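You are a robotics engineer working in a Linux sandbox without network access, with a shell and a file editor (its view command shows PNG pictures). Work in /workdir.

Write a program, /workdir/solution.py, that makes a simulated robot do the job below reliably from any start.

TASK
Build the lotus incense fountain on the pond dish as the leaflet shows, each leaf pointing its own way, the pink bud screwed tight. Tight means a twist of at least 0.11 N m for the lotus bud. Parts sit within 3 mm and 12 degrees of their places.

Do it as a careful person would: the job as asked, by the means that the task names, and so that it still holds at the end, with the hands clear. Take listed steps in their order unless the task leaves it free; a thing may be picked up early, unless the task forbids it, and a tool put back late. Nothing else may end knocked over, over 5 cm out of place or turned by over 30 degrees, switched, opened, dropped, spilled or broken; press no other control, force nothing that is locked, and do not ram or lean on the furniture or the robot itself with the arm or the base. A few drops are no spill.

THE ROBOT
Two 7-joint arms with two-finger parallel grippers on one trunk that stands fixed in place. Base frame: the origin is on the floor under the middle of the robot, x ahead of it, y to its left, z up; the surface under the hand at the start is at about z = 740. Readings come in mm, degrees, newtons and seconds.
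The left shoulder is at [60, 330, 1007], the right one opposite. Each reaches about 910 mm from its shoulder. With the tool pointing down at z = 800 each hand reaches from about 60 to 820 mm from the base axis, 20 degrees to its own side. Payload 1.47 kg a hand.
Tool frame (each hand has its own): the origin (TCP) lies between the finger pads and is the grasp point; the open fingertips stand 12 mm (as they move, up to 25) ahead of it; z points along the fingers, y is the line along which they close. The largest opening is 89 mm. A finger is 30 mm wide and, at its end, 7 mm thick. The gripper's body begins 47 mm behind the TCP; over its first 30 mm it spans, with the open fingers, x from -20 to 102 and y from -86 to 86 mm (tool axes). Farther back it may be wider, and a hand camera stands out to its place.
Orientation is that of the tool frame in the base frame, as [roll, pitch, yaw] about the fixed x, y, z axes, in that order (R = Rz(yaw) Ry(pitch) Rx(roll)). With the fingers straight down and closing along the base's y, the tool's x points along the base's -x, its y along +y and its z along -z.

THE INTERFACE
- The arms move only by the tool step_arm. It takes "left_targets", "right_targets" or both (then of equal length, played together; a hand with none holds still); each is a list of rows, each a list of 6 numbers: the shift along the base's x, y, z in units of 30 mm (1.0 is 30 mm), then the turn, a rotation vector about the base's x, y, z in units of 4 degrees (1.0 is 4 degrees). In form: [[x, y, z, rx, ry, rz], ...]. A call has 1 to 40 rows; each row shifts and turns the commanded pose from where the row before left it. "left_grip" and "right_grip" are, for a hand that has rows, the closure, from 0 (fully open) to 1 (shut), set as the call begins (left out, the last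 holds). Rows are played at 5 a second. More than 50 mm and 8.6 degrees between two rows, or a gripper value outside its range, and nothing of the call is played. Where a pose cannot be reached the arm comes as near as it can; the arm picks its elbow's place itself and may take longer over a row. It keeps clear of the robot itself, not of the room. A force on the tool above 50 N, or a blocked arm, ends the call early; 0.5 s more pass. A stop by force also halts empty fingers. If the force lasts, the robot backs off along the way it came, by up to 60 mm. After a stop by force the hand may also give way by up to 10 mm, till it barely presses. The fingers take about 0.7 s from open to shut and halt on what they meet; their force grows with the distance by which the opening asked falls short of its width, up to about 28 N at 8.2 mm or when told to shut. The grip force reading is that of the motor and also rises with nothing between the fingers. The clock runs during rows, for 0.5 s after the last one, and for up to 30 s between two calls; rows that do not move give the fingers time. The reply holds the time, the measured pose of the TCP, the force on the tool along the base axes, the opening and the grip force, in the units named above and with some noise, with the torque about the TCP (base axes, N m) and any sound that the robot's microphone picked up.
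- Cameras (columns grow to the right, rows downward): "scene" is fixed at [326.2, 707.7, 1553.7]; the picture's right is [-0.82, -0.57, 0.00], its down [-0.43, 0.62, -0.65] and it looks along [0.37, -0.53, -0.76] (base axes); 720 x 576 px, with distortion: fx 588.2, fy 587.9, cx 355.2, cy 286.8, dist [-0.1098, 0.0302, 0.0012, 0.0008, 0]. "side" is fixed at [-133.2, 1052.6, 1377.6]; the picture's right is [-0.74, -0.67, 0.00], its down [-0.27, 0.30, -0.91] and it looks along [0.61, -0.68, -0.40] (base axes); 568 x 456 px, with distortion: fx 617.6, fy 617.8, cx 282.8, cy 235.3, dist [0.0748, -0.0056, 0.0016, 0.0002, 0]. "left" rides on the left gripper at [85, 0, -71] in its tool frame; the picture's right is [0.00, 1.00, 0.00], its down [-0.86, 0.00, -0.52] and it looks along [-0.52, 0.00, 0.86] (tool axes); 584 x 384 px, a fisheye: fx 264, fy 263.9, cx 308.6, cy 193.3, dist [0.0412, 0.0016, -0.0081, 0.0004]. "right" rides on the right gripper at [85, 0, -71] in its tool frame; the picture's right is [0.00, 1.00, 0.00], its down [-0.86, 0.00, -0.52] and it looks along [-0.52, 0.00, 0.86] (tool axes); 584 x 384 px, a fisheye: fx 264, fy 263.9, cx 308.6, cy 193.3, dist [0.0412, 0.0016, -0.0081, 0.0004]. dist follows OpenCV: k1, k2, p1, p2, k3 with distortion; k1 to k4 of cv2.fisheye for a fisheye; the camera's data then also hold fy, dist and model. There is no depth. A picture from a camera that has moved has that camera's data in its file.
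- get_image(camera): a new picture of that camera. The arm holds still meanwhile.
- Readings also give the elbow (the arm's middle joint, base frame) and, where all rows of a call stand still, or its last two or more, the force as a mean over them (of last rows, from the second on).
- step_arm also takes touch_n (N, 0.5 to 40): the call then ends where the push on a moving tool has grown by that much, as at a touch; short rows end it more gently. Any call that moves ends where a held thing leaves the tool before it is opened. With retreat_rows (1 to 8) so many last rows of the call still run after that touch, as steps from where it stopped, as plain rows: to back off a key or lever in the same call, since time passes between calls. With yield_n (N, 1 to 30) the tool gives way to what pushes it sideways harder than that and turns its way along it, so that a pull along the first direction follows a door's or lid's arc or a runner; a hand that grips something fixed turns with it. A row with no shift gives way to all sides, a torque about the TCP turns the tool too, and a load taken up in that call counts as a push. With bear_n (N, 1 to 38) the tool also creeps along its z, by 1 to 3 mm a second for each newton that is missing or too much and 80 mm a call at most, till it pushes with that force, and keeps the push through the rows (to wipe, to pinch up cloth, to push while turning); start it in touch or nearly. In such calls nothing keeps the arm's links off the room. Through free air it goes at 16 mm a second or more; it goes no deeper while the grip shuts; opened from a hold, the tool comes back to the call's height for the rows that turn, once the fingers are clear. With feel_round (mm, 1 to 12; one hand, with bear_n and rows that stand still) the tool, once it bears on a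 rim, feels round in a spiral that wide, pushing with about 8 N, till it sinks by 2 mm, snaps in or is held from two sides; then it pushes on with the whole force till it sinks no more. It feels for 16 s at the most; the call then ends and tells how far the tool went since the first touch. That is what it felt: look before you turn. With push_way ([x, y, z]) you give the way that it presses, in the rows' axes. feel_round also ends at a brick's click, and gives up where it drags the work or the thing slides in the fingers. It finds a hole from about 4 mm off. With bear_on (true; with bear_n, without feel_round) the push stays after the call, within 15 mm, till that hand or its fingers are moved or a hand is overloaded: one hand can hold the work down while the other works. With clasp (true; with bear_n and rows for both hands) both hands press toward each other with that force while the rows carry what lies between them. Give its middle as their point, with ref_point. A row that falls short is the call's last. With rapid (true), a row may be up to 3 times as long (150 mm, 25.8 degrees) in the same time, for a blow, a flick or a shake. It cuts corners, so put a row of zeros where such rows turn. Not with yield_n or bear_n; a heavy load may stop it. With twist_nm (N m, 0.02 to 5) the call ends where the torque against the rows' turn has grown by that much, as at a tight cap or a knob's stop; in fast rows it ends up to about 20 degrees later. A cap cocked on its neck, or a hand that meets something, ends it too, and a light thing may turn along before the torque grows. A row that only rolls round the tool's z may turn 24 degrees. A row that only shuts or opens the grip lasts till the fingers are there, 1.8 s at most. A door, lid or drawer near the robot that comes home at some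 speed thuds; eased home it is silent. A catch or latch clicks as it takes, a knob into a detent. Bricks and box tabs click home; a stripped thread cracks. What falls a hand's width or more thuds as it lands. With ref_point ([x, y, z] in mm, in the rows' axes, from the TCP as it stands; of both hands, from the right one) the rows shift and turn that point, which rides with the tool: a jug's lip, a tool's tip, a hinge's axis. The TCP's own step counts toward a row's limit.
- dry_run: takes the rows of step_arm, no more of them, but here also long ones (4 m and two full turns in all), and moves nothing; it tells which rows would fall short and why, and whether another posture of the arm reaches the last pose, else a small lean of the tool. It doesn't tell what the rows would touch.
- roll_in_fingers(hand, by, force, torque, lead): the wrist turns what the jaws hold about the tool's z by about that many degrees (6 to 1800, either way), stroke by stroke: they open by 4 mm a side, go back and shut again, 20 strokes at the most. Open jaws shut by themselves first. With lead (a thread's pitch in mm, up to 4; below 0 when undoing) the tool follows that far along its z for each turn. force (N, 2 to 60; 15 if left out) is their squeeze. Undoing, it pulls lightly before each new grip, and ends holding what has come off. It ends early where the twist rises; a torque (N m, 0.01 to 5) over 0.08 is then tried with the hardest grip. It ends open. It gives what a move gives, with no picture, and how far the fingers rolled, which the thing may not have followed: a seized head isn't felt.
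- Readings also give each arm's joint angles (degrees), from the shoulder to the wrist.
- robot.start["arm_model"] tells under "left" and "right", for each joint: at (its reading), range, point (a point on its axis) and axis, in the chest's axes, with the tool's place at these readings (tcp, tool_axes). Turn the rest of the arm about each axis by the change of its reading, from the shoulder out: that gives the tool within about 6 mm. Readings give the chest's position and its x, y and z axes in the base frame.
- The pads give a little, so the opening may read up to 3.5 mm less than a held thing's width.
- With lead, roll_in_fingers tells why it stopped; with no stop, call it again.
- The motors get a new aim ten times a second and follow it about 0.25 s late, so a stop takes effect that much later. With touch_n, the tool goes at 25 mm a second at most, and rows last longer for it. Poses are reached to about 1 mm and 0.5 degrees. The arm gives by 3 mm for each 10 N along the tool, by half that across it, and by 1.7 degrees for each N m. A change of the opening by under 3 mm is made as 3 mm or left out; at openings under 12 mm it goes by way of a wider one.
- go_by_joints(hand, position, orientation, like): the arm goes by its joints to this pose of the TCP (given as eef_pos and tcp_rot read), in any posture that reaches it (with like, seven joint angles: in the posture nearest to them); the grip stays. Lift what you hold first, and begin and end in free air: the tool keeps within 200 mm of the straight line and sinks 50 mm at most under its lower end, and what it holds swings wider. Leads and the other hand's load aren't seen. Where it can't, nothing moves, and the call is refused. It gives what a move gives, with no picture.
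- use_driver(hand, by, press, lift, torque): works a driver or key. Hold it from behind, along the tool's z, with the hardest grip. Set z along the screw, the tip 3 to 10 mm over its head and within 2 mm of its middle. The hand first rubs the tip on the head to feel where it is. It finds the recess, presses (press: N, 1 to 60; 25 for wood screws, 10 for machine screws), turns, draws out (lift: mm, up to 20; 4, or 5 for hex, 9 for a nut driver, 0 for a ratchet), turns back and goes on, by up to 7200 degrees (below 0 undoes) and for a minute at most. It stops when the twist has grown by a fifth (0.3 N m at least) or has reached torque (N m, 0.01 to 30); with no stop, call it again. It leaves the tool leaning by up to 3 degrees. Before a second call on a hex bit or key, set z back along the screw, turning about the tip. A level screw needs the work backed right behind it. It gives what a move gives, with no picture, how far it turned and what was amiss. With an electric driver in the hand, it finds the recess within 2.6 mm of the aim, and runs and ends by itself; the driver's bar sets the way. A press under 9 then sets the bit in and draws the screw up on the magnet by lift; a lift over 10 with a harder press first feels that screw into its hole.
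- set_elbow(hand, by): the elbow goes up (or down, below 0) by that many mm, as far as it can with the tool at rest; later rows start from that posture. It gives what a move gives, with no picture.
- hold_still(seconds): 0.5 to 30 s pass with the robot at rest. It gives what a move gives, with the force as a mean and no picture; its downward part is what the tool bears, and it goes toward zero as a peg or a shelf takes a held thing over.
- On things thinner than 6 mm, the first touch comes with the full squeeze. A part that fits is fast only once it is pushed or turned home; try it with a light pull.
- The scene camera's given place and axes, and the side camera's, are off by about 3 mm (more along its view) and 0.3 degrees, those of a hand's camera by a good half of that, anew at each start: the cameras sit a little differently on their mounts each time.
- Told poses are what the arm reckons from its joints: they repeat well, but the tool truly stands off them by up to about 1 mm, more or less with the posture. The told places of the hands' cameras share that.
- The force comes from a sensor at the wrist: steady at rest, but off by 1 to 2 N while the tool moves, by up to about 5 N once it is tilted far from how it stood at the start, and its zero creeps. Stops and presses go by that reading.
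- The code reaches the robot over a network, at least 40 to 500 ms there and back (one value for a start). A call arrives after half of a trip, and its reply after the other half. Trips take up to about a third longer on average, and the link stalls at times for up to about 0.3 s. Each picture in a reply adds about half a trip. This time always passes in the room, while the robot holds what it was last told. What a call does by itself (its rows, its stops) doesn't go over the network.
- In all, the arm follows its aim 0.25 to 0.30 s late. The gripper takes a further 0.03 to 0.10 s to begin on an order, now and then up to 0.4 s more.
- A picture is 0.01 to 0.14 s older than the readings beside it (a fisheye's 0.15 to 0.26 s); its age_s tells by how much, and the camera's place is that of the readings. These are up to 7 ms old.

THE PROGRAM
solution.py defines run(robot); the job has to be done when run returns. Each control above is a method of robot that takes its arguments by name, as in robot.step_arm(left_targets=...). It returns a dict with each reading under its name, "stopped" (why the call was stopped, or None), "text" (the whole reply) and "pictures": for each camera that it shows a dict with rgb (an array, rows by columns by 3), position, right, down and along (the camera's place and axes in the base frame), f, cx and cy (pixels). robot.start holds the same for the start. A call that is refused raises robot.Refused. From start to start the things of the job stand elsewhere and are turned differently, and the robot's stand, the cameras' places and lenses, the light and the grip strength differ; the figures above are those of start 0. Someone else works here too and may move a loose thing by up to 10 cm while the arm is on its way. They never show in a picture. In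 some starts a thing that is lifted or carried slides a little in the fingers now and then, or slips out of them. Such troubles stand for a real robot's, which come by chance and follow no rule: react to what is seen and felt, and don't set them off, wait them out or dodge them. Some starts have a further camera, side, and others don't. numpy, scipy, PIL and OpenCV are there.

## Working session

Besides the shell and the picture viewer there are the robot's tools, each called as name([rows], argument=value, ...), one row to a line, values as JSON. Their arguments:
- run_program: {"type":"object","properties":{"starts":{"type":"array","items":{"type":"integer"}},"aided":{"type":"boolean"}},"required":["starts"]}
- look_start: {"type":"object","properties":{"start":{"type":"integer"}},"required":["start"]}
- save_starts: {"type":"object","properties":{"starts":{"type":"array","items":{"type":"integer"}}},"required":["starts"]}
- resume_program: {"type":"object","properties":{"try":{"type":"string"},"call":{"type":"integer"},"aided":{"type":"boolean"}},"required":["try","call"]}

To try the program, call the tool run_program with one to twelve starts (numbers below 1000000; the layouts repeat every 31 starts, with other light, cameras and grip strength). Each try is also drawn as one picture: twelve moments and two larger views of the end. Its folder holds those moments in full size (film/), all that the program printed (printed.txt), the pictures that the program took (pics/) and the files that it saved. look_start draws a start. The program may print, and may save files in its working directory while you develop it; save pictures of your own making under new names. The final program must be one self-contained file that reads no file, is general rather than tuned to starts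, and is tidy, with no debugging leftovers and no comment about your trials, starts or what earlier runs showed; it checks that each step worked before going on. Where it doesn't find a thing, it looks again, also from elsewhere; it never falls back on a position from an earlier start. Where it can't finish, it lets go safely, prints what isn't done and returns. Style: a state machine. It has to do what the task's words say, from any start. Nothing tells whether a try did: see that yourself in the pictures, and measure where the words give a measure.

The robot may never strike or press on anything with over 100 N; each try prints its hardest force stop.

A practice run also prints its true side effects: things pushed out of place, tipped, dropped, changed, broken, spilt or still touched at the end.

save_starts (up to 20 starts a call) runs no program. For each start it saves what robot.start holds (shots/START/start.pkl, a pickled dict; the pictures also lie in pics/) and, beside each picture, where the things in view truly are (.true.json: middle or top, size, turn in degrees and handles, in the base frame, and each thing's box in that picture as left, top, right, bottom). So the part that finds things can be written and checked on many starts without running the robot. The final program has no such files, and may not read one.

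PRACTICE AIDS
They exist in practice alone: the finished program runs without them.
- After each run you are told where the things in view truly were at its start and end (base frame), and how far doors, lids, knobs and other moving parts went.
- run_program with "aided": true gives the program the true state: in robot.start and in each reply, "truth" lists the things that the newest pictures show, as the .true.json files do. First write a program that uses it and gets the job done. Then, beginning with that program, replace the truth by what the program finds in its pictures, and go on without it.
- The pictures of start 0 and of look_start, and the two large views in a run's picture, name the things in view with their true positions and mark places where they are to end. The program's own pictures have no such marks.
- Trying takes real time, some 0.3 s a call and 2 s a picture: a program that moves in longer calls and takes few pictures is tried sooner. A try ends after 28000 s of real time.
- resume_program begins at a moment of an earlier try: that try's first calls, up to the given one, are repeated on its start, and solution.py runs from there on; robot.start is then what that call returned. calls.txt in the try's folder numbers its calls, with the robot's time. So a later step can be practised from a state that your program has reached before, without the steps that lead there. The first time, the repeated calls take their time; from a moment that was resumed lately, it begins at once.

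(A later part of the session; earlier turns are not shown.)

View /workdir/tmp/m.png

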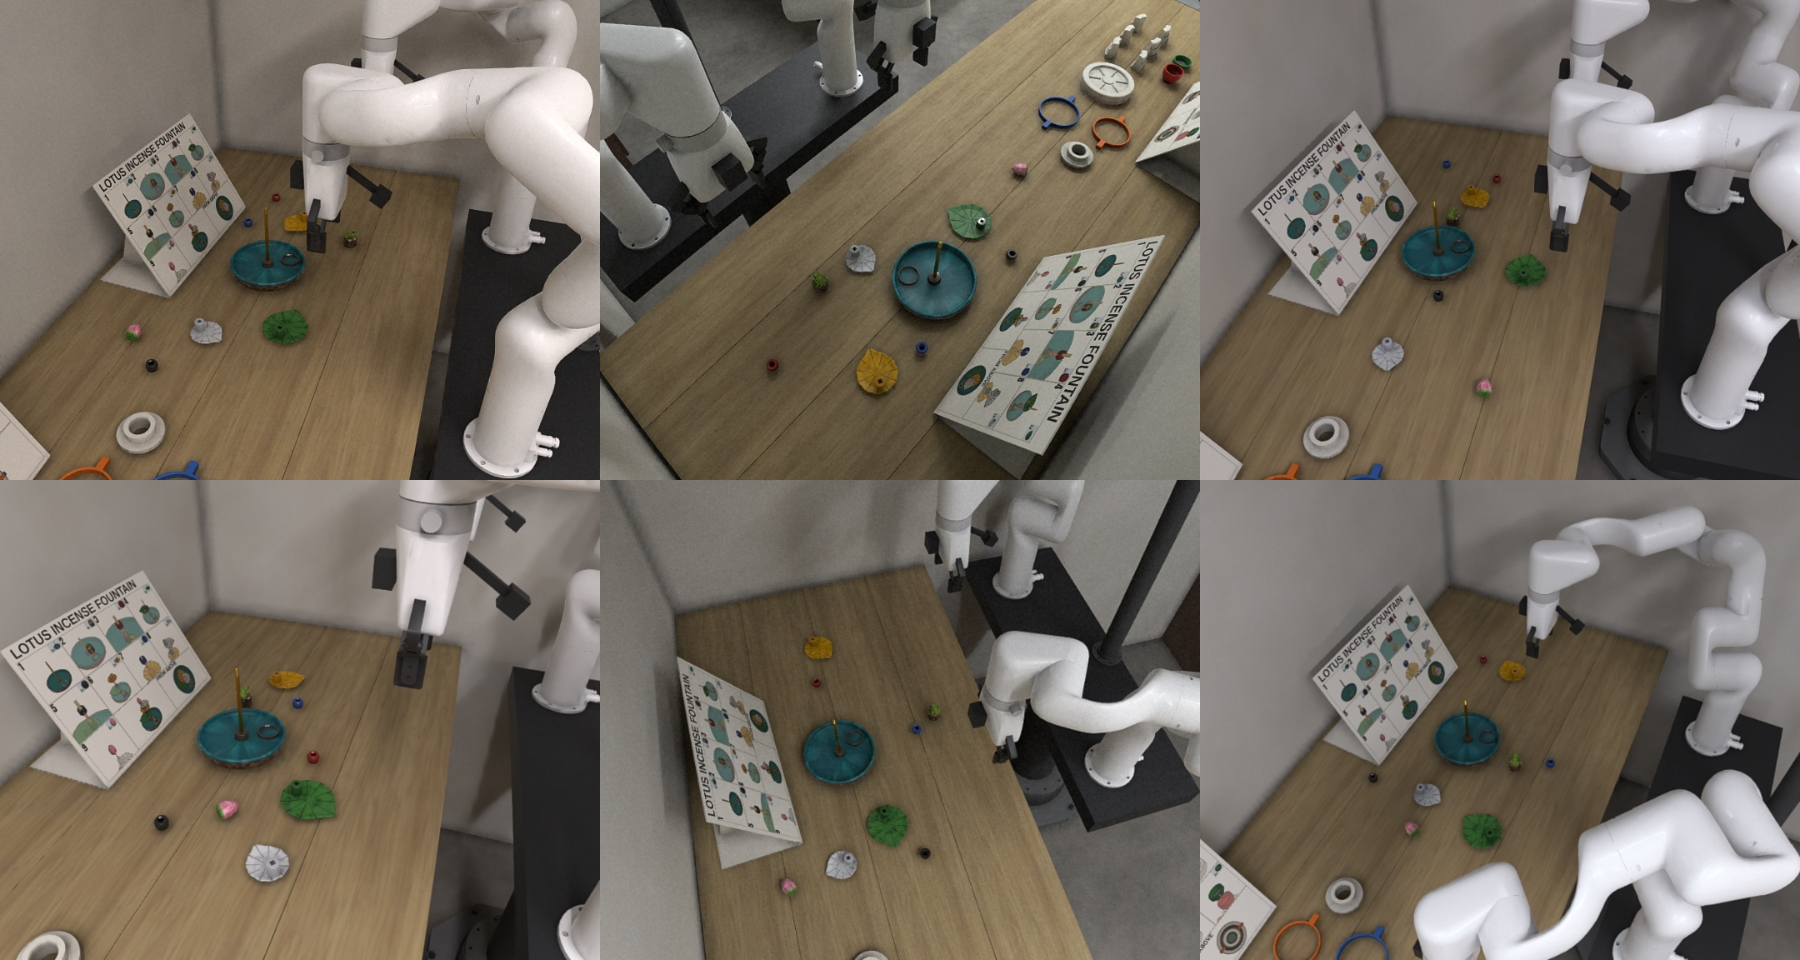

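```bash
cd /workdir; mkdir -p dev; cat > dev/base.py <<'E'
import math
import numpy as np
import cv2
from scipy.spatial.transform import Rotation as Rot

def cam_axes(c):
    M=np.array([c['right'],c['down'],c['along']],float)
    u,_,vt=np.linalg.svd(M)
    return u@vt
def cam_K(c):
    return np.array([[c['f'],0,c['cx']],[0,c.get('fy',c['f']),c['cy']],[0,0,1.]])
def project(c,P):
    P=np.asarray(P,float); q=(P.reshape(-1,3)-np.array(c['position']))@cam_axes(c).T
    d=np.array(c.get('dist',[0]*5),float)
    if c.get('model')=='fisheye':
        r=np.hypot(q[:,0],q[:,1])+1e-9; t=np.arctan2(r,q[:,2]); t2=t*t
        td=t*(1+t2*(d[0]+t2*(d[1]+t2*(d[2]+t2*d[3]))))
        x,y=q[:,0]/r*td,q[:,1]/r*td
    else:
        a,b=q[:,0]/q[:,2],q[:,1]/q[:,2]; r2=a*a+b*b
        k=1+r2*(d[0]+r2*(d[1]+r2*d[4]))
        x=a*k+2*d[2]*a*b+d[3]*(r2+2*a*a); y=b*k+d[2]*(r2+2*b*b)+2*d[3]*a*b
    return np.stack([c['f']*x+c['cx'],c.get('fy',c['f'])*y+c['cy']],-1).reshape(P.shape[:-1]+(2,))
def rays(c,uv):
    uv=np.asarray(uv,float); p=uv.reshape(-1,1,2); d=np.array(c.get('dist',[0]*5),float)
    if c.get('model')=='fisheye': n=cv2.fisheye.undistortPoints(p,cam_K(c),d)
    else: n=cv2.undistortPoints(p,cam_K(c),d)
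    v=np.c_[n.reshape(-1,2),np.ones(len(p))]; v/=np.linalg.norm(v,axis=1)[:,None]
    return (v@cam_axes(c)).reshape(uv.shape[:-1]+(3,))
def on_plane(c,uv,z):
    v=rays(c,uv); o=np.array(c['position'],float)
    return o+v*((z-o[2])/v[...,2])[...,None]
def triang(obs):
    A=np.zeros((3,3));b=np.zeros(3)
    for c,uv in obs:
        v=rays(c,uv);M=np.eye(3)-np.outer(v,v);A+=M;b+=M@np.array(c['position'])
    return np.linalg.solve(A,b)
DOWN=np.array([[-1.,0,0],[0,1,0],[0,0,-1]])
def rz(a): return Rot.from_euler('z',a,degrees=True).as_matrix()
def ry(a): return Rot.from_euler('y',a,degrees=True).as_matrix()
def rx(a): return Rot.from_euler('x',a,degrees=True).as_matrix()
E
cat > /tmp/a.py <<'E'
import sys;sys.path.insert(0,'dev')
from base import *
import pickle
st=pickle.load(open('shots/0/start.pkl','rb'));P=st['pictures']
for a,b in zip([(172,157),(330,49),(390,184),(266,305)],[(151,145),(277,112),(325,220),(203,269)]):
    print(triang([(P['scene'],a),(P['side'],b)]).round())
E
python3 /tmp/a.py
```

```text
[ 975.  266. 1007.]
[ 973. -142. 1013.]
[ 829. -164.  735.]
[821. 267. 755.]
```

```bash
cd /workdir; cat > dev/arm.py <<'E'
import pickle
CAM=np.array([85.,0,-71])
class Arm:
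    def __init__(s,robot,name):
        s.robot=robot;s.name=name;s.last=robot.start;s.sync(robot.start)
    def meas(s,r=None):
        r=r or s.last
        return np.array(r[s.name+'_eef_pos'],float),Rot.from_euler('xyz',r[s.name+'_tcp_rot'],degrees=True).as_matrix()
    def sync(s,r):
        s.last=r; s.p,s.R=s.meas(r)
    def rows(s,p,R,step=45,turn=8):
        d=np.array(p,float)-s.p; rv=Rot.from_matrix(R@s.R.T).as_rotvec(degrees=True)
        n=max(1,math.ceil(np.linalg.norm(d)/step),math.ceil(np.linalg.norm(rv)/turn))
        return [list(map(float,np.r_[d/n/30,rv/n/4]))]*n
    def move(s,p,R=None,grip=None,step=45,turn=8,hold=0,verbose=False,**kw):
        R=s.R if R is None else R
        rows=s.rows(p,R,step,turn)+[[0.]*6]*hold
        if grip is not None: kw[s.name+'_grip']=grip
        for i in range(0,len(rows),40):
            r=s.robot.step_arm(**{s.name+'_targets':rows[i:i+40]},**kw)
            if r['stopped']: break
        s.sync(r)
        print(s.name,'t',r['time'],'aim',np.round(p,1),'at',s.p,'rot err',round(float(np.linalg.norm(Rot.from_matrix(R@s.R.T).as_rotvec(degrees=True))),1),'F',r[s.name+'_force'],'T',r[s.name+'_ft_torque'],'gap',r[s.name+'_finger_gap'],r[s.name+'_grip_force'],'q',np.round(r[s.name+'_joint angles']).astype(int),r['stopped'],list(r.get('pictures',{})))
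        if verbose: print(r['text'])
        return r
    def snap(s,tag,cam=None):
        r=s.robot.get_image(camera=cam or s.name)
        c=r['pictures'][cam or s.name]
        c=dict(c); c['tcp']=s.p.copy(); c['R']=s.R.copy(); c['truth']=r.get('truth')
        pickle.dump(c,open(f'{tag}.pkl','wb'))
        return r
E
cat > dev/e1.py <<'E'
def run(robot):
    L=Arm(robot,'left');Rr=Arm(robot,'right')
    Rr.move([400,-400,1050],verbose=True)
    R=ry(-29)@DOWN
    n=np.array([-.866,0,.5]);up=np.array([.5,0,.866]);o=np.array([825,0,745.])
    k=0
    for v in (230,140,60):
        for y in (210,110,10,-90)[::1 if v!=140 else -1]:
            c=o+up*v+n*155+[0,y,0]
            L.move(c-R@CAM,R,hold=1)
            r=L.snap(f'leaf{k}');k+=1
    print(r['text'])
    print(robot.dry_run(left_targets=[[10,0,0,0,0,0],[0,0,0,0,0,40]]))
E
cat dev/base.py dev/arm.py dev/e1.py > solution.py
python3 -c "
import sys;sys.path.insert(0,'dev')
from base import *
R=ry(-29)@DOWN;n=np.array([-.866,0,.5]);up=np.array([.5,0,.866]);o=np.array([825,0,745.])
for v in (230,140,60): c=o+up*v+n*155;print(c,c-R@np.array([85,0,-71]))"
```

```text
[ 805.77    0.   1021.68] [ 914.53415814    0.         1000.79081851]
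[760.77   0.   943.74] [869.53415814   0.         922.85081851]
[720.77   0.   874.46] [829.53415814   0.         853.57081851]
```

run_program(starts=[0], aided=true)

```text
start 0: the program ran to its end; ended at 20 s after 26 calls; force stops 0; side effects: none; picture: runs/003_start0/film.png
truly, at the start (base frame, mm): pond frog middle [656.0, -139.0, 762.0], turned -107.0 degrees; red bead middle [570.0, -193.0, 748.0], turned 84.0 degrees; green lotus leaf middle [625.0, 250.0, 753.0], turned -91.0 degrees; black bead middle [560.0, 371.0, 748.0], turned -82.0 degrees; yellow lotus leaf middle [498.0, -87.0, 753.0], turned 162.0 degrees; blue bead middle [530.0, 40.0, 748.0], turned -171.0 degrees; white lotus leaf middle [793.0, 433.0, 753.0], turned -120.0 degrees; lotus bud middle [530.0, 448.0, 754.0], turned 1.0 degrees; pond dish middle [660.0, 70.0, 828.0], turned -90.0 degrees
truly, at the end (base frame, mm): pond frog middle [656.0, -139.0, 762.0], turned -107.0 degrees; red bead middle [570.0, -193.0, 748.0], turned 84.0 degrees; green lotus leaf middle [625.0, 250.0, 753.0], turned -91.0 degrees; black bead middle [560.0, 371.0, 748.0], turned -82.0 degrees; yellow lotus leaf middle [498.0, -87.0, 753.0], turned 162.0 degrees; blue bead middle [530.0, 40.0, 748.0], turned -171.0 degrees; white lotus leaf middle [793.0, 433.0, 753.0], turned -120.0 degrees; lotus bud middle [530.0, 448.0, 754.0], turned 1.0 degrees; leaflet middle [920.0, 57.0, 873.0], turned -89.0 degrees; pond dish middle [660.0, 70.0, 828.0], turned -90.0 degrees
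[829.5 210.  853.6] at [829.2 209.8 853. ] rot err 0.2 F [0.1, 0.1, -0.4] T [0.0, -0.02, -0.02] gap 88.8 0.0 q [ 154  -83  -95   65 -101   66 -137] None []
left t 17.2 aim [829.5 110.  853.6] at [830.  110.7 854.1] rot err 0.1 F [0.7, 0.0, 0.2] T [0.03, 0.07, 0.01] gap 88.8 0.2 q [ 169  -83  -96   53 -101   68 -134] None []
left t 18.5 aim [829.5  10.  853.6] at [827.7  73.9 853.9] rot err 0.4 F [0.1, -1.5, 0.3] T [0.14, 0.05, 0.09] gap 88.8 0.0 q [ 175  -87  -88   47 -109   72 -135] None []
left t 19.7 aim [829.5 -90.  853.6] at [827.8  74.6 854. ] rot err 0.1 F [0.2, 0.1, -0.3] T [-0.01, 0.0, -0.01] gap 88.8 0.0 q [ 175  -87  -89   47 -109   72 -135] None []
taken
{'stopped': None, 'text': 'left hand would fall short: row 1, 2 (row 1: joint 1 at its end (1 is at the shoulder); short by 299.0 mm and 0.0 degrees; no clear posture reaches the last pose from here)', 'left hand would fall short': 'row 1, 2 (row 1: joint 1 at its end (1 is at the shoulder); short by 299.0 mm and 0.0 degrees; no clear posture reaches the last pose from here)', 'truth': [{'name': 'pond frog', 'centre': [656.0, -139.0, 762.0], 'size': [34.0, 34.0, 44.0], 'yaw': -107.0, 'tilt': 0, 'foot_top_z': [740.0, 784.0]}, {'name': 'red bead', 'centre': [570.0, -193.0, 748.0], 'size': [25.0, 24.0, 17.0], 'yaw': 84.0, 'tilt': 0, 'foot_top_z': [740.0, 757.0]}, {'name': 'green lotus leaf', 'centre': [625.0, 250.0, 753.0], 'size': [108.0, 96.0, 27.0], 'yaw': -91.0, 'tilt': 0, 'foot_top_z': [740.0, 767.0]}, {'name': 'black bead', 'centre': [560.0, 371.0, 748.0], 'size': [25.0, 24.0, 17.0], 'yaw': -82.0, 'tilt': 0, 'foot_top_z': [740.0, 757.0]}, {'name': 'yellow lotus leaf', 'centre': [498.0, -87.0, 753.0], 'size': [90.0, 80.0, 27.0], 'yaw': 162.0, 'tilt': 0, 'foot_top_z': [740.0, 767.0]}, {'name': 'blue bead', 'centre':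 [530.0, 40.0, 748.0], 'size': [25.0, 24.0, 17.0], 'yaw': -171.0, 'tilt': 0, 'foot_top_z': [740.0, 757.0]}, {'name': 'white lotus leaf', 'centre': [793.0, 433.0, 753.0], 'size': [74.0, 66.0, 27.0], 'yaw': -120.0, 'tilt': 0, 'foot_top_z': [740.0, 767.0]}, {'name': 'lotus bud', 'centre': [530.0, 448.0, 754.0], 'size': [29.0, 29.0, 38.0], 'yaw': 1.0, 'tilt': 89, 'foot_top_z': [740.0, 769.0]}, {'name': 'leaflet', 'centre': [920.0, 57.0, 873.0], 'size': [420.0, 193.0, 265.0], 'yaw': -89.0, 'tilt': 0, 'foot_top_z': [740.0, 1005.0]}, {'name': 'pond dish', 'centre': [660.0, 70.0, 828.0], 'size': [183.0, 183.0, 177.0], 'yaw': -90.0, 'tilt': 0, 'foot_top_z': [740.0, 917.0]}], 'pictures': {}}
```

```bash
cd /workdir; ls runs/003_start0 runs/003_start0/*/; cut -c1-220 runs/003_start0/printed.txt | head -40; head -5 runs/003_start0/calls.txt | cut -c1-200
```

```text
runs/003_start0:
calls.txt
film
film.png
leaf0.pkl
leaf1.pkl
leaf10.pkl
leaf11.pkl
leaf2.pkl
leaf3.pkl
leaf4.pkl
leaf5.pkl
leaf6.pkl
leaf7.pkl
leaf8.pkl
leaf9.pkl
pics
printed.txt
solution.py

runs/003_start0/film/:
00_0s.png
01_0s.png
02_5s.png
03_5s.png
04_5s.png
05_10s.png
06_10s.png
07_15s.png
08_15s.png
09_15s.png
10_20s.png
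11_20s.png

runs/003_start0/pics/:
000_left.json
000_left.png
000_right.json
000_right.png
000_scene.json
000_scene.png
000_side.json
000_side.png
004_left.json
004_left.png
006_left.json
006_left.png
008_left.json
008_left.png
010_left.json
010_left.png
013_left.json
013_left.png
015_left.json
015_left.png
017_left.json
017_left.png
019_left.json
019_left.png
022_left.json
022_left.png
024_left.json
024_left.png
026_left.json
026_left.png
028_left.json
028_left.png
right t 2.0 aim [ 400 -400 1050] at [ 399.9 -399.7 1050. ] rot err 0.3 F [-0.5, 0.3, -0.6] T [-0.03, -0.06, -0.01] gap 88.8 0.0 q [  30  -32  -33  128  -17   81 -175] None []
time: 2.0
left_eef_pos: [412.8, 209.9, 1089.6]
left_tcp_rot: [180.0, 0.1, -179.9]
left_force: [0.1, 0.0, -0.3]
left_ft_torque: [0.01, 0.01, 0.01]
left_finger_gap: 88.8
left_grip_force: 0.1
left_joint angles: [85.4, -35.6, -47.5, 115.7, -25.5, 90.1, -136.2]
left_elbow: [86.9, 474.9, 1265.9]
right_eef_pos: [399.9, -399.7, 1050.0]
right_tcp_rot: [179.8, 0.1, -179.8]
right_force: [-0.5, 0.3, -0.6]
right_ft_torque: [-0.03, -0.06, -0.01]
right_finger_gap: 88.8
right_grip_force: 0.0
right_joint angles: [30.4, -31.9, -32.6, 127.5, -16.6, 80.6, -175.4]
right_elbow: [-27.0, -413.9, 1279.0]
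right joints allow a turn about the tool's z of: [360.0, -60.0]
chest position: [-0.0, -0.1, 1006.9]
chest axes: [[1.0, 0.0, 0.0], [0.0, 1.0, -0.0001], [0.0, 0.0001, 1.0]]
left t 5.1 aim [ 914.5  210.  1000.8] at [ 833.6  210.4 1015.5] rot err 4.7 F [0.1, 0.1, 0.5] T [0.0, 0.02, 0.01] gap 88.8 0.1 q [ 176  -65 -117   29  -64   77 -158] None []
left t 6.2 aim [ 914.5  110.  1000.8] at [ 834.1  209.1 1014.6] rot err 4.7 F [0.5, -0.3, -0.4] T [0.05, 0.03, 0.03] gap 88.8 0.0 q [ 176  -65 -117   28  -64   77 -158] None []
left t 7.3 aim [ 914.5   10.  1000.8] at [ 834.4  208.4 1014.8] rot err 4.6 F [0.5, 0.3, 0.1] T [-0.04, 0.07, -0.02] gap 88.8 0.0 q [ 176  -66 -116   28  -65   77 -158] None []
left t 8.3 aim [ 914.5  -90.  1000.8] at [ 834.4  208.5 1014.9] rot err 4.6 F [0.4, 0.2, -0.1] T [-0.02, 0.04, -0.01] gap 88.8 0.2 q [ 176  -65 -116   28  -65   77 -158] None []
left t 10.2 aim [869.5 -90.  922.9] at [ 834.   196.5 1010.8] rot err 4.1 F [0.1, 0.2, -0.1] T [-0.02, 0.01, -0.02] gap 88.8 0.1 q [ 174  -72  -90   30  -91   83 -155] None []
left t 11.2 aim [869.5  10.  922.9] at [ 835.7  180.2 1001.3] rot err 3.4 F [0.2, 0.2, -0.2] T [-0.01, 0.03, -0.03] gap 88.8 0.1 q [ 175  -72  -91   32  -92   82 -153] None []
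left t 12.3 aim [869.5 110.  922.9] at [838.4 169.9 991.6] rot err 2.7 F [0.4, 0.4, -0.4] T [-0.06, 0.02, -0.03] gap 88.8 0.1 q [ 175  -73  -91   34  -92   80 -151] None []
left t 13.8 aim [869.5 210.  922.9] at [870.  210.7 922.1] rot err 0.3 F [0.3, 0.3, 0.0] T [-0.04, 0.04, 0.0] gap 88.8 0.0 q [ 171  -80  -93   35  -94   71 -152] None []
left t 15.3 aim [829.5 210.  853.6] at [829.2 209.8 853. ] rot err 0.2 F [0.1, 0.1, -0.4] T [0.0, -0.02, -0.02] gap 88.8 0.0 q [ 154  -83  -95   65 -101   66 -137] None []
left t 17.2 aim [829.5 110.  853.6] at [830.  110.7 854.1] rot err 0.1 F [0.7, 0.0, 0.2] T [0.03, 0.07, 0.01] gap 88.8 0.2 q [ 169  -83  -96   53 -101   68 -134] None []
left t 18.5 aim [829.5  10.  853.6] at [827.7  73.9 853.9] rot err 0.4 F [0.1, -1.5, 0.3] T [0.14, 0.05, 0.09] gap 88.8 0.0 q [ 175  -87  -88   47 -109   72 -135] None []
left t 19.7 aim [829.5 -90.  853.6] at [827.8  74.6 854. ] rot err 0.1 F [0.2, 0.1, -0.3] T [-0.01, 0.0, -0.01] gap 88.8 0.0 q [ 175  -87  -89   47 -109   72 -135] None []
taken
{'stopped': None, 'text': 'left hand would fall short: row 1, 2 (row 1: joint 1 at its end (1 is at the shoulder); short by 299.0 mm and 0.0 degrees; no clear posture reaches the last pose from here)', 'left hand would f
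1 2.0 s step_arm
2 5.1 s step_arm
3 5.2 s get_image
4 6.2 s step_arm
5 6.3 s get_image
```

View /workdir/runs/003_start0/film.png

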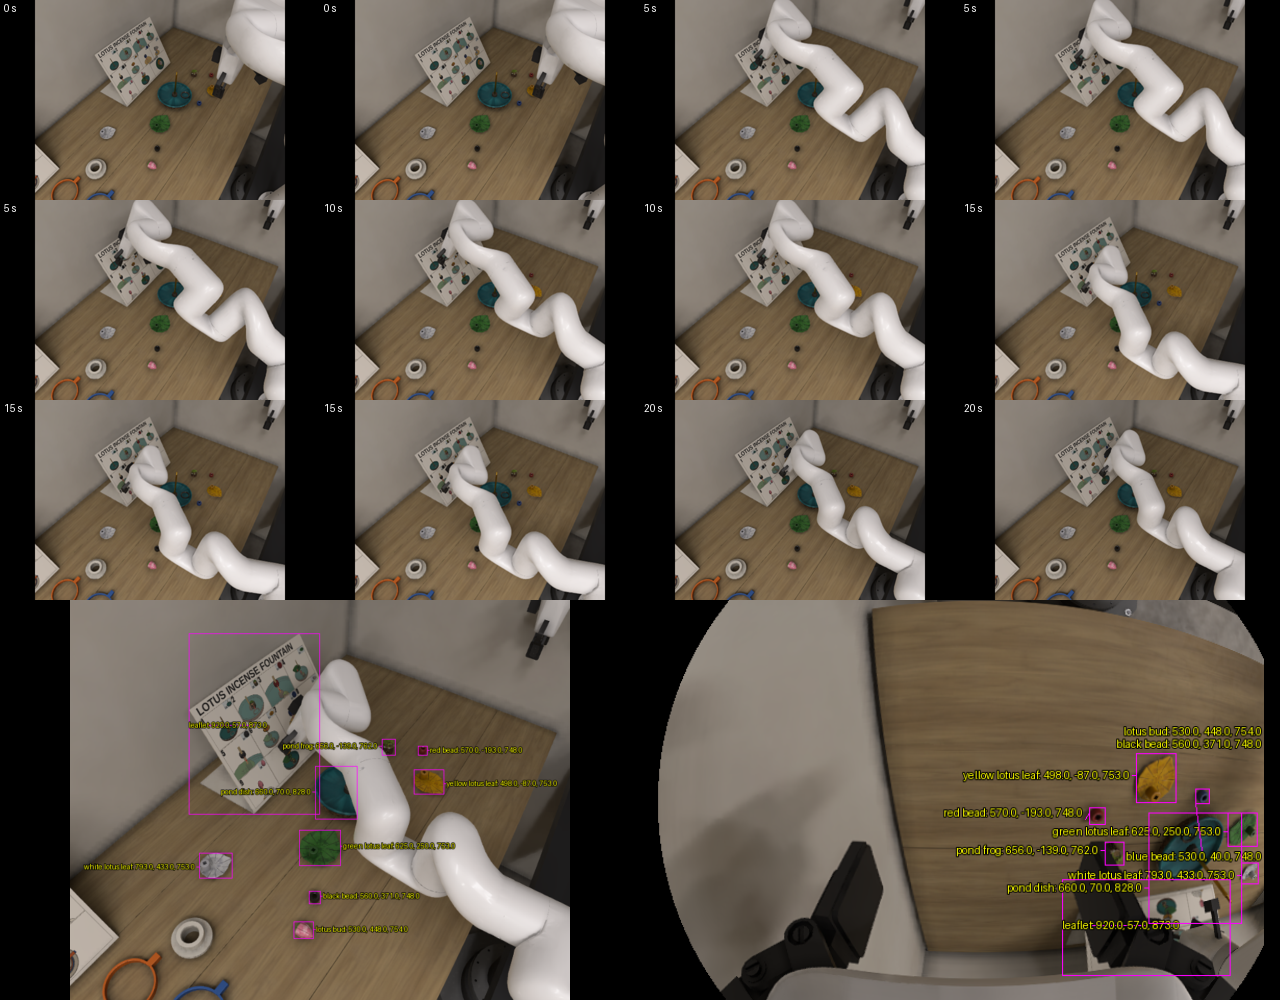

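```bash
cd /workdir; cat > /tmp/a.py <<'E'
import sys;sys.path.insert(0,'dev')
from base import *
import pickle
n=np.array([-.866,0,.5]);up=np.array([.5,0,.866]);o=np.array([825,0,745.])
V,Y=np.meshgrid(np.arange(310,-10,-.5),np.arange(280,-160,-.5),indexing='ij')
P=o+up*V[...,None]+np.array([0,1,0])*Y[...,None]
ims=[]
for k in (6,7,9,11):
    c=pickle.load(open(f'runs/003_start0/leaf{k}.pkl','rb'))
    uv=project(c,P).astype(np.float32)
    ims.append(cv2.remap(c['rgb'],uv[...,0],uv[...,1],cv2.INTER_CUBIC)[...,::-1])
cv2.imwrite('tmp/m.png',np.vstack([np.hstack(ims[:2]),np.hstack(ims[2:])]))
E
python3 /tmp/a.py
```

```text
(no output)
```

View /workdir/tmp/m.png

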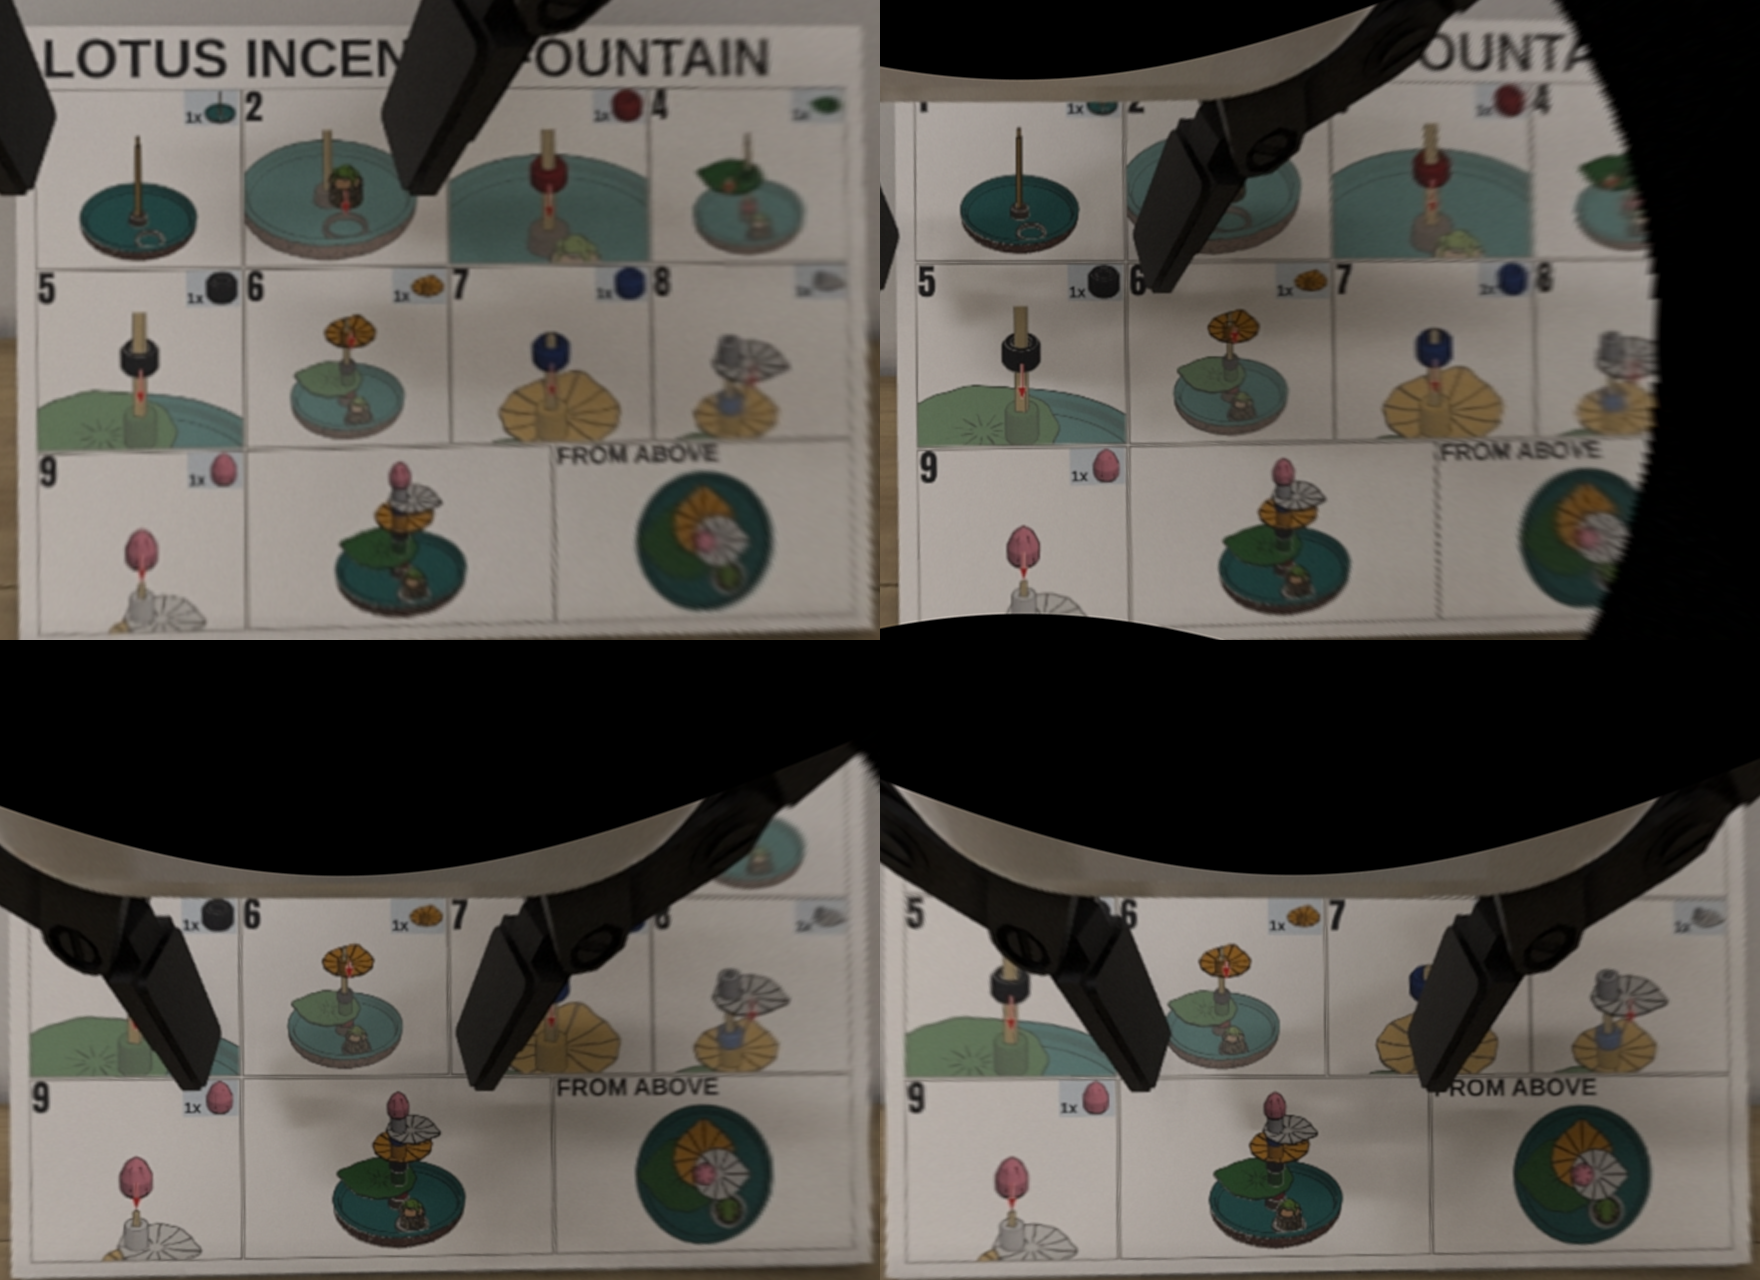

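```bash
cd /workdir; cat > dev/kin.py <<'E'
class Chain:
    def __init__(s,start,name):
        m=start['arm_model'][name]; C=np.array(start['chest axes'],float).T; o=np.array(start['chest position'],float)
        s.at=np.radians(m['at']); s.lo,s.hi=np.radians(m['range']).T
        s.pt=np.array(m['point'])@C.T+o; s.ax=np.array(m['axis'])@C.T; s.ax/=np.linalg.norm(s.ax,axis=1)[:,None]
        s.tcp=C@np.array(m['tcp'])+o; s.R0=C@np.array(m['tool_axes']).T
        s.K=[np.array([[0,-a[2],a[1]],[a[2],0,-a[0]],[-a[1],a[0],0]]) for a in s.ax]
        s.sign=np.sign(s.ax[0,2])
    def fk(s,q):
        n=len(q);R=np.tile(np.eye(3),(n,1,1));t=np.zeros((n,3));pts=[];axs=[]
        for j in range(7):
            pts.append(R@s.pt[j]+t);axs.append(R@s.ax[j])
            a=(q[:,j]-s.at[j])[:,None,None]
            R=R@(np.eye(3)+np.sin(a)*s.K[j]+(1-np.cos(a))*(s.K[j]@s.K[j]))
            t=pts[-1]-R@s.pt[j]
        return R@s.tcp+t,R@s.R0,np.stack(pts,1),np.stack(axs,1)
    def seed(s,p,R):
        w=p-R[:,:,2]*247-s.pt[0]; az=np.arctan2(w[:,1],w[:,0])
        q=np.tile(np.radians([0,15,0,95,0,70,0.]),(len(p),1)); q[:,0]=az*s.sign
        _,R1,_,ax=s.fk(q)
        x=R[:,:,0]; z=R[:,:,2]; z1=R1[:,:,2]
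        x=x-(z+z1)*((x*z1).sum(1)/(1+(z*z1).sum(1)))[:,None]
        q[:,6]=np.arctan2((np.cross(R1[:,:,0],x)*ax[:,6]).sum(1),(R1[:,:,0]*x).sum(1))
        return q
    def ik(s,p,R,q=None,iters=40):
        p=np.atleast_2d(p).astype(float);R=np.array(R).reshape(-1,3,3)
        q=s.seed(p,R) if q is None else np.array(q,float).reshape(-1,7).copy()
        for it in range(iters):
            p1,R1,pts,ax=s.fk(q)
            e=np.c_[(p-p1)/300,Rot.from_matrix(R@R1.transpose(0,2,1)).as_rotvec()]
            J=np.concatenate([np.cross(ax,p1[:,None]-pts)/300,ax],2); J[:,2]=0
            dq=(J@np.linalg.solve(J.transpose(0,2,1)@J+1e-3*np.eye(6),e[...,None]))[...,0]
            dq*=np.minimum(1,.35/(np.abs(dq).max(1)+1e-9))[:,None]
            q+=dq; q[:,3]=np.maximum(q[:,3],np.radians(26))
            q[:,6]=(q[:,6]+np.pi)%(2*np.pi)-np.pi
        return np.degrees(q),np.linalg.norm(e,axis=1)*300
E
cat > /tmp/a.py <<'E'
import sys;sys.path.insert(0,'dev')
from base import *
exec(open('dev/kin.py').read())
import pickle
np.set_printoptions(suppress=True,precision=1,linewidth=150)
st=pickle.load(open('shots/0/start.pkl','rb'))
for n in('left','right'):
    c=Chain(st,n)
    if n=='left': print(c.fk(np.radians([[154,-83,-95,65,-101,66,-137]]))[:2])
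    p,R,pts,ax=c.fk(np.zeros((1,7)));print(p,R,np.c_[pts[0],ax[0]])
    sg=1 if n=='left' else -1
    for P,R in [([500,330*sg,800],DOWN),([500,330*sg,800],rz(180)@DOWN),([660,0,930],rz(-30*sg)@ry(-25)@DOWN),([660,0,930],rz(-30*sg)@ry(-90)@rz(180)@DOWN),([610,0,930],DOWN),([895,417*sg,760],ry(-45)@rz(180)@DOWN)]:
        print(P,*c.ik(P,R))
E
python3 /tmp/a.py
```

```text
(array([[829.7, 205. , 852.3]]), array([[[-0.9,  0. ,  0.5],
        [-0. ,  1. , -0. ],
        [-0.5, -0. , -0.9]]]))
[[ -41.   329.7 1889.2]] [[[-1.  0.  0.]
  [-0. -1. -0.]
  [ 0. -0.  1.]]] [[  59.9  329.8 1006.9    0.     0.    -1. ]
 [  59.9  329.8 1006.9   -0.     1.     0. ]
 [  59.9  329.8 1299.9   -0.    -0.    -1. ]
 [ 112.3  329.9 1299.9   -0.     1.     0. ]
 [  34.9  329.8 1642.4   -0.     0.    -1. ]
 [  34.9  329.8 1642.4   -0.     1.     0. ]
 [ -41.1  329.8 1739.4   -0.     0.    -1. ]]
[500, 330, 800] [[  0.   10.7   0.  134.7  -0.   34.5 180. ]] [0.]
[500, 330, 800] [[  0.   10.7   0.  134.7  -0.   34.5  -0. ]] [0.]
[660, 0, 930] [[ 28.7  27.5   0.   95.4   1.   32.1 177.9]] [0.]
[660, 0, 930] [[ 28.   49.9   0.  112.   -2.1 -71.9   0.7]] [0.]
[610, 0, 930] [[  31.    36.4    0.    72.1   -0.    71.5 -149. ]] [0.]
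[895, 417, 760] [[ -4.8  74.6   0.   52.9  24.4   8.3 -27.6]] [0.]
[[ -40.7 -330.1 1889.3]] [[[-1.  0. -0.]
  [-0. -1.  0.]
  [-0.  0.  1.]]] [[  60.1 -330.2 1006.9    0.     0.     1. ]
 [  60.1 -330.2 1006.9   -0.     1.     0. ]
 [  60.1 -330.2 1299.9   -0.    -0.     1. ]
 [ 112.6 -330.2 1299.9   -0.     1.     0. ]
 [  35.2 -330.2 1642.5    0.    -0.     1. ]
 [  35.2 -330.2 1642.5   -0.     1.    -0. ]
 [ -40.8 -330.2 1739.5   -0.     0.     1. ]]
[500, -330, 800] [[   0.    10.7    0.   134.8   -0.    34.5 -180. ]] [0.]
[500, -330, 800] [[  0.   10.7   0.  134.8  -0.   34.5   0. ]] [0.]
[660, 0, 930] [[ 28.7  27.5   0.   95.4   1.   32.1 178. ]] [0.]
[660, 0, 930] [[ 28.   49.9   0.  112.   -2.  -71.9   0.6]] [0.]
[610, 0, 930] [[  31.    36.3    0.    72.1    0.    71.5 -149. ]] [0.]
[895, -417, 760] [[ -4.8  74.5   0.   53.1  24.5   8.2 -27.7]] [0.]
```

```bash
cd /workdir; cat >> dev/arm.py <<'E'
    def jgo(s,p,R,like=None):
        ch=Chain(s.robot.start,s.name)
        q,e=ch.ik(p,R); q=np.clip(q[0],-174,174)
        try:
            r=s.robot.go_by_joints(hand=s.name,position=[float(v) for v in p],orientation=[float(v) for v in Rot.from_matrix(R).as_euler('xyz',degrees=True)],like=[float(v) for v in q])
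        except s.robot.Refused as x:
            print('refused',x,q,e);return None
        s.sync(r)
        print(s.name,'J t',r['time'],'aim',np.round(p,1),'at',s.p,'like',q.round().astype(int),e.round(1),'q',np.round(r[s.name+'_joint angles']).astype(int),r['stopped'])
        return r
E
cat > dev/e2.py <<'E'
def run(robot):
    L=Arm(robot,'left');Rr=Arm(robot,'right')
    L.jgo([400,450,1050],rz(90)@DOWN)
    R=ry(-45)@rz(180)@DOWN
    n=np.array([-.866,0,.5]);up=np.array([.5,0,.866]);o=np.array([825,0,745.])
    Rr.jgo([700,-100,1000],R)
    k=0
    for v,y,d in ((45,-70,135),(45,-70,122),(130,-90,135),(220,-90,150),(220,20,170)):
        c=o+up*(v+55)+n*d+[0,y,0]
        R=ry(-62)@rz(180)@DOWN
        Rr.move(c-R@CAM,R,hold=2)
        Rr.snap(f'leaf{k}');k+=1
    Rr.move([650,-200,1000])
    # gripper views
    Rr.jgo([500,-150,1000],rz(90)@DOWN)
    R=rz(-90)@ry(-121)@rz(180)@DOWN
    if L.jgo(np.array([500,150,1100])-R@CAM,R):
        L.move(L.p,hold=2)
        L.snap('grip0')
        Rr.move(Rr.p,grip=0.73,hold=4)
        L.snap('grip1')
        Rr.move(Rr.p,rz(180)@DOWN,hold=2)
        L.snap('grip2')
        Rr.move(Rr.p,grip=0.5,hold=4)
        L.snap('grip3')
        Rr.move(Rr.p,grip=0,hold=4)
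        L.snap('grip4')
E
cat dev/base.py dev/kin.py dev/arm.py dev/e2.py > solution.py
python3 -c "
import sys;sys.path.insert(0,'dev')
from base import *
R=ry(-62)@rz(180)@DOWN;n=np.array([-.866,0,.5]);up=np.array([.5,0,.866]);o=np.array([825,0,745.])
for v,d in ((45,122),(220,170)): c=o+up*(v+55)+n*d;t=c-R@np.array([85,0,-71]);print(c,t,(t-o)@n)"
```

```text
[769.348   0.    892.6  ] [7.92132196e+02 1.04094978e-14 7.84216974e+02] 48.07200486674192
[ 815.28    0.   1068.15] [8.38064196e+02 1.04094978e-14 9.59766974e+02] 96.06989286674194
```

```bash
cd /workdir; sed -i 's/(v+55)/(v+75)/; s/((45,-70,135),(45,-70,122),/((45,-70,125),(45,-70,108),/' dev/e2.py; cat dev/base.py dev/kin.py dev/arm.py dev/e2.py > solution.py
```

```text
(no output)
```

run_program(starts=[0])

```text
start 0: the program ran to its end; ended at 23 s after 15 calls; force stops 0; side effects: none; picture: runs/004_start0/film.png
truly, at the start (base frame, mm): pond frog middle [656.0, -139.0, 762.0], turned -107.0 degrees; red bead middle [570.0, -193.0, 748.0], turned 84.0 degrees; green lotus leaf middle [625.0, 250.0, 753.0], turned -91.0 degrees; black bead middle [560.0, 371.0, 748.0], turned -82.0 degrees; yellow lotus leaf middle [498.0, -87.0, 753.0], turned 162.0 degrees; blue bead middle [530.0, 40.0, 748.0], turned -171.0 degrees; white lotus leaf middle [793.0, 433.0, 753.0], turned -120.0 degrees; lotus bud middle [530.0, 448.0, 754.0], turned 1.0 degrees; pond dish middle [660.0, 70.0, 828.0], turned -90.0 degrees
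truly, at the end (base frame, mm): pond frog middle [656.0, -139.0, 762.0], turned -107.0 degrees; red bead middle [570.0, -193.0, 748.0], turned 84.0 degrees; green lotus leaf middle [625.0, 250.0, 753.0], turned -91.0 degrees; black bead middle [560.0, 371.0, 748.0], turned -82.0 degrees; yellow lotus leaf middle [498.0, -87.0, 753.0], turned 162.0 degrees; blue bead middle [530.0, 40.0, 748.0], turned -171.0 degrees; white lotus leaf middle [793.0, 433.0, 753.0], turned -120.0 degrees; lotus bud middle [530.0, 448.0, 754.0], turned 1.0 degrees; pond dish middle [660.0, 70.0, 828.0], turned -90.0 degrees; blue hoop middle [595.0, 695.0, 746.0], turned -90.0 degrees
left J t 2.9 aim [ 400  450 1050] at [ 400.   450.7 1049.5] like [ -19  -23    0  126    0   77 -109] [0.] q [ -18  -23   -2  126    0   77 -109] None
right J t 8.0 aim [ 700 -100 1000] at [ 699.8 -100.1  999.4] like [ 21  18   0 105 -47  20  60] [0.] q [ 22  18  -1 106 -47  19  60] None
right t 10.1 aim [799.5 -70.  803. ] at [799.8 -69.6 803.9] rot err 0.1 F [-0.6, -0.2, -0.4] T [0.01, -0.07, 0.02] gap 88.8 0.1 q [  35   59  -24   72 -115   10  143] None []
right t 11.6 aim [814.3 -70.  794.5] at [813.7 -70.3 793.6] rot err 0.2 F [-0.1, 0.0, -0.5] T [-0.01, -0.05, -0.01] gap 88.8 0.0 q [  33   63  -23   67 -111    9  140] None []
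right t 13.4 aim [833.4 -90.  881.6] at [833.6 -90.5 881.7] rot err 0.1 F [-0.1, -0.2, -0.6] T [0.01, -0.07, 0.02] gap 88.8 0.1 q [ 29  55 -22  69 -93   5 116] None []
right t 15.5 aim [865.4 -90.  967.1] at [865.2 -90.  968. ] rot err 0.2 F [-0.5, -0.2, -0.8] T [0.01, -0.13, 0.02] gap 88.8 0.1 q [ 20  52  -7  64 -68  12  80] None []
right t 17.4 aim [848.1  20.  977.1] at [848.1  20.6 976.5] rot err 0.1 F [-0.3, -0.7, -0.7] T [0.04, -0.1, 0.09] gap 88.8 0.1 q [ 28  58  -3  51 -62  25  75] None []
right t 19.9 aim [ 650 -200 1000] at [ 650.8 -200.4 1000.2] rot err 0.0 F [-0.2, -0.6, -0.3] T [0.03, -0.04, 0.07] gap 88.8 0.0 q [  32    6  -22  119 -127   10  134] None []
right J t 23.2 aim [ 500 -150 1000] at [ 499.5 -149.5 1000.5] like [ 22   0   0 112   0  69 112] [0.] q [ 36   0 -14 112   0  68 113] None
refused it found no way there; nothing moved [   5.71403077   24.01154436    0.          126.82211296  110.86600038
  114.09826773 -147.90352047] [3.25823262e-13]
```

```bash
cd /workdir; cat > /tmp/a.py <<'E'
import sys;sys.path.insert(0,'dev')
from base import *
import pickle
n=np.array([-.866,0,.5]);up=np.array([.5,0,.866]);o=np.array([825,0,742.])
def rect(k,v0,v1,y0,y1,s):
    V,Y=np.meshgrid(np.arange(v0,v1,-s),np.arange(y0,y1,-s),indexing='ij')
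    P=o+up*V[...,None]+np.array([-0.017,1,0])*(Y[...,None]-57)+[0,57,0]
    c=pickle.load(open(f'runs/004_start0/leaf{k}.pkl','rb'))
    uv=project(c,P).astype(np.float32)
    im=cv2.remap(c['rgb'],uv[...,0],uv[...,1],cv2.INTER_CUBIC)[...,::-1]
    return (255*(im/190).clip(0,1)**.7).astype(np.uint8)
a=rect(1,110,0,20,-160,.125);b=np.hstack([rect(3,280,100,20,-160,.25),rect(4,280,100,160,-20,.25)])
cv2.imwrite('tmp/m.png',np.vstack([a,b]))
E
python3 /tmp/a.py
```

```text
(no output)
```

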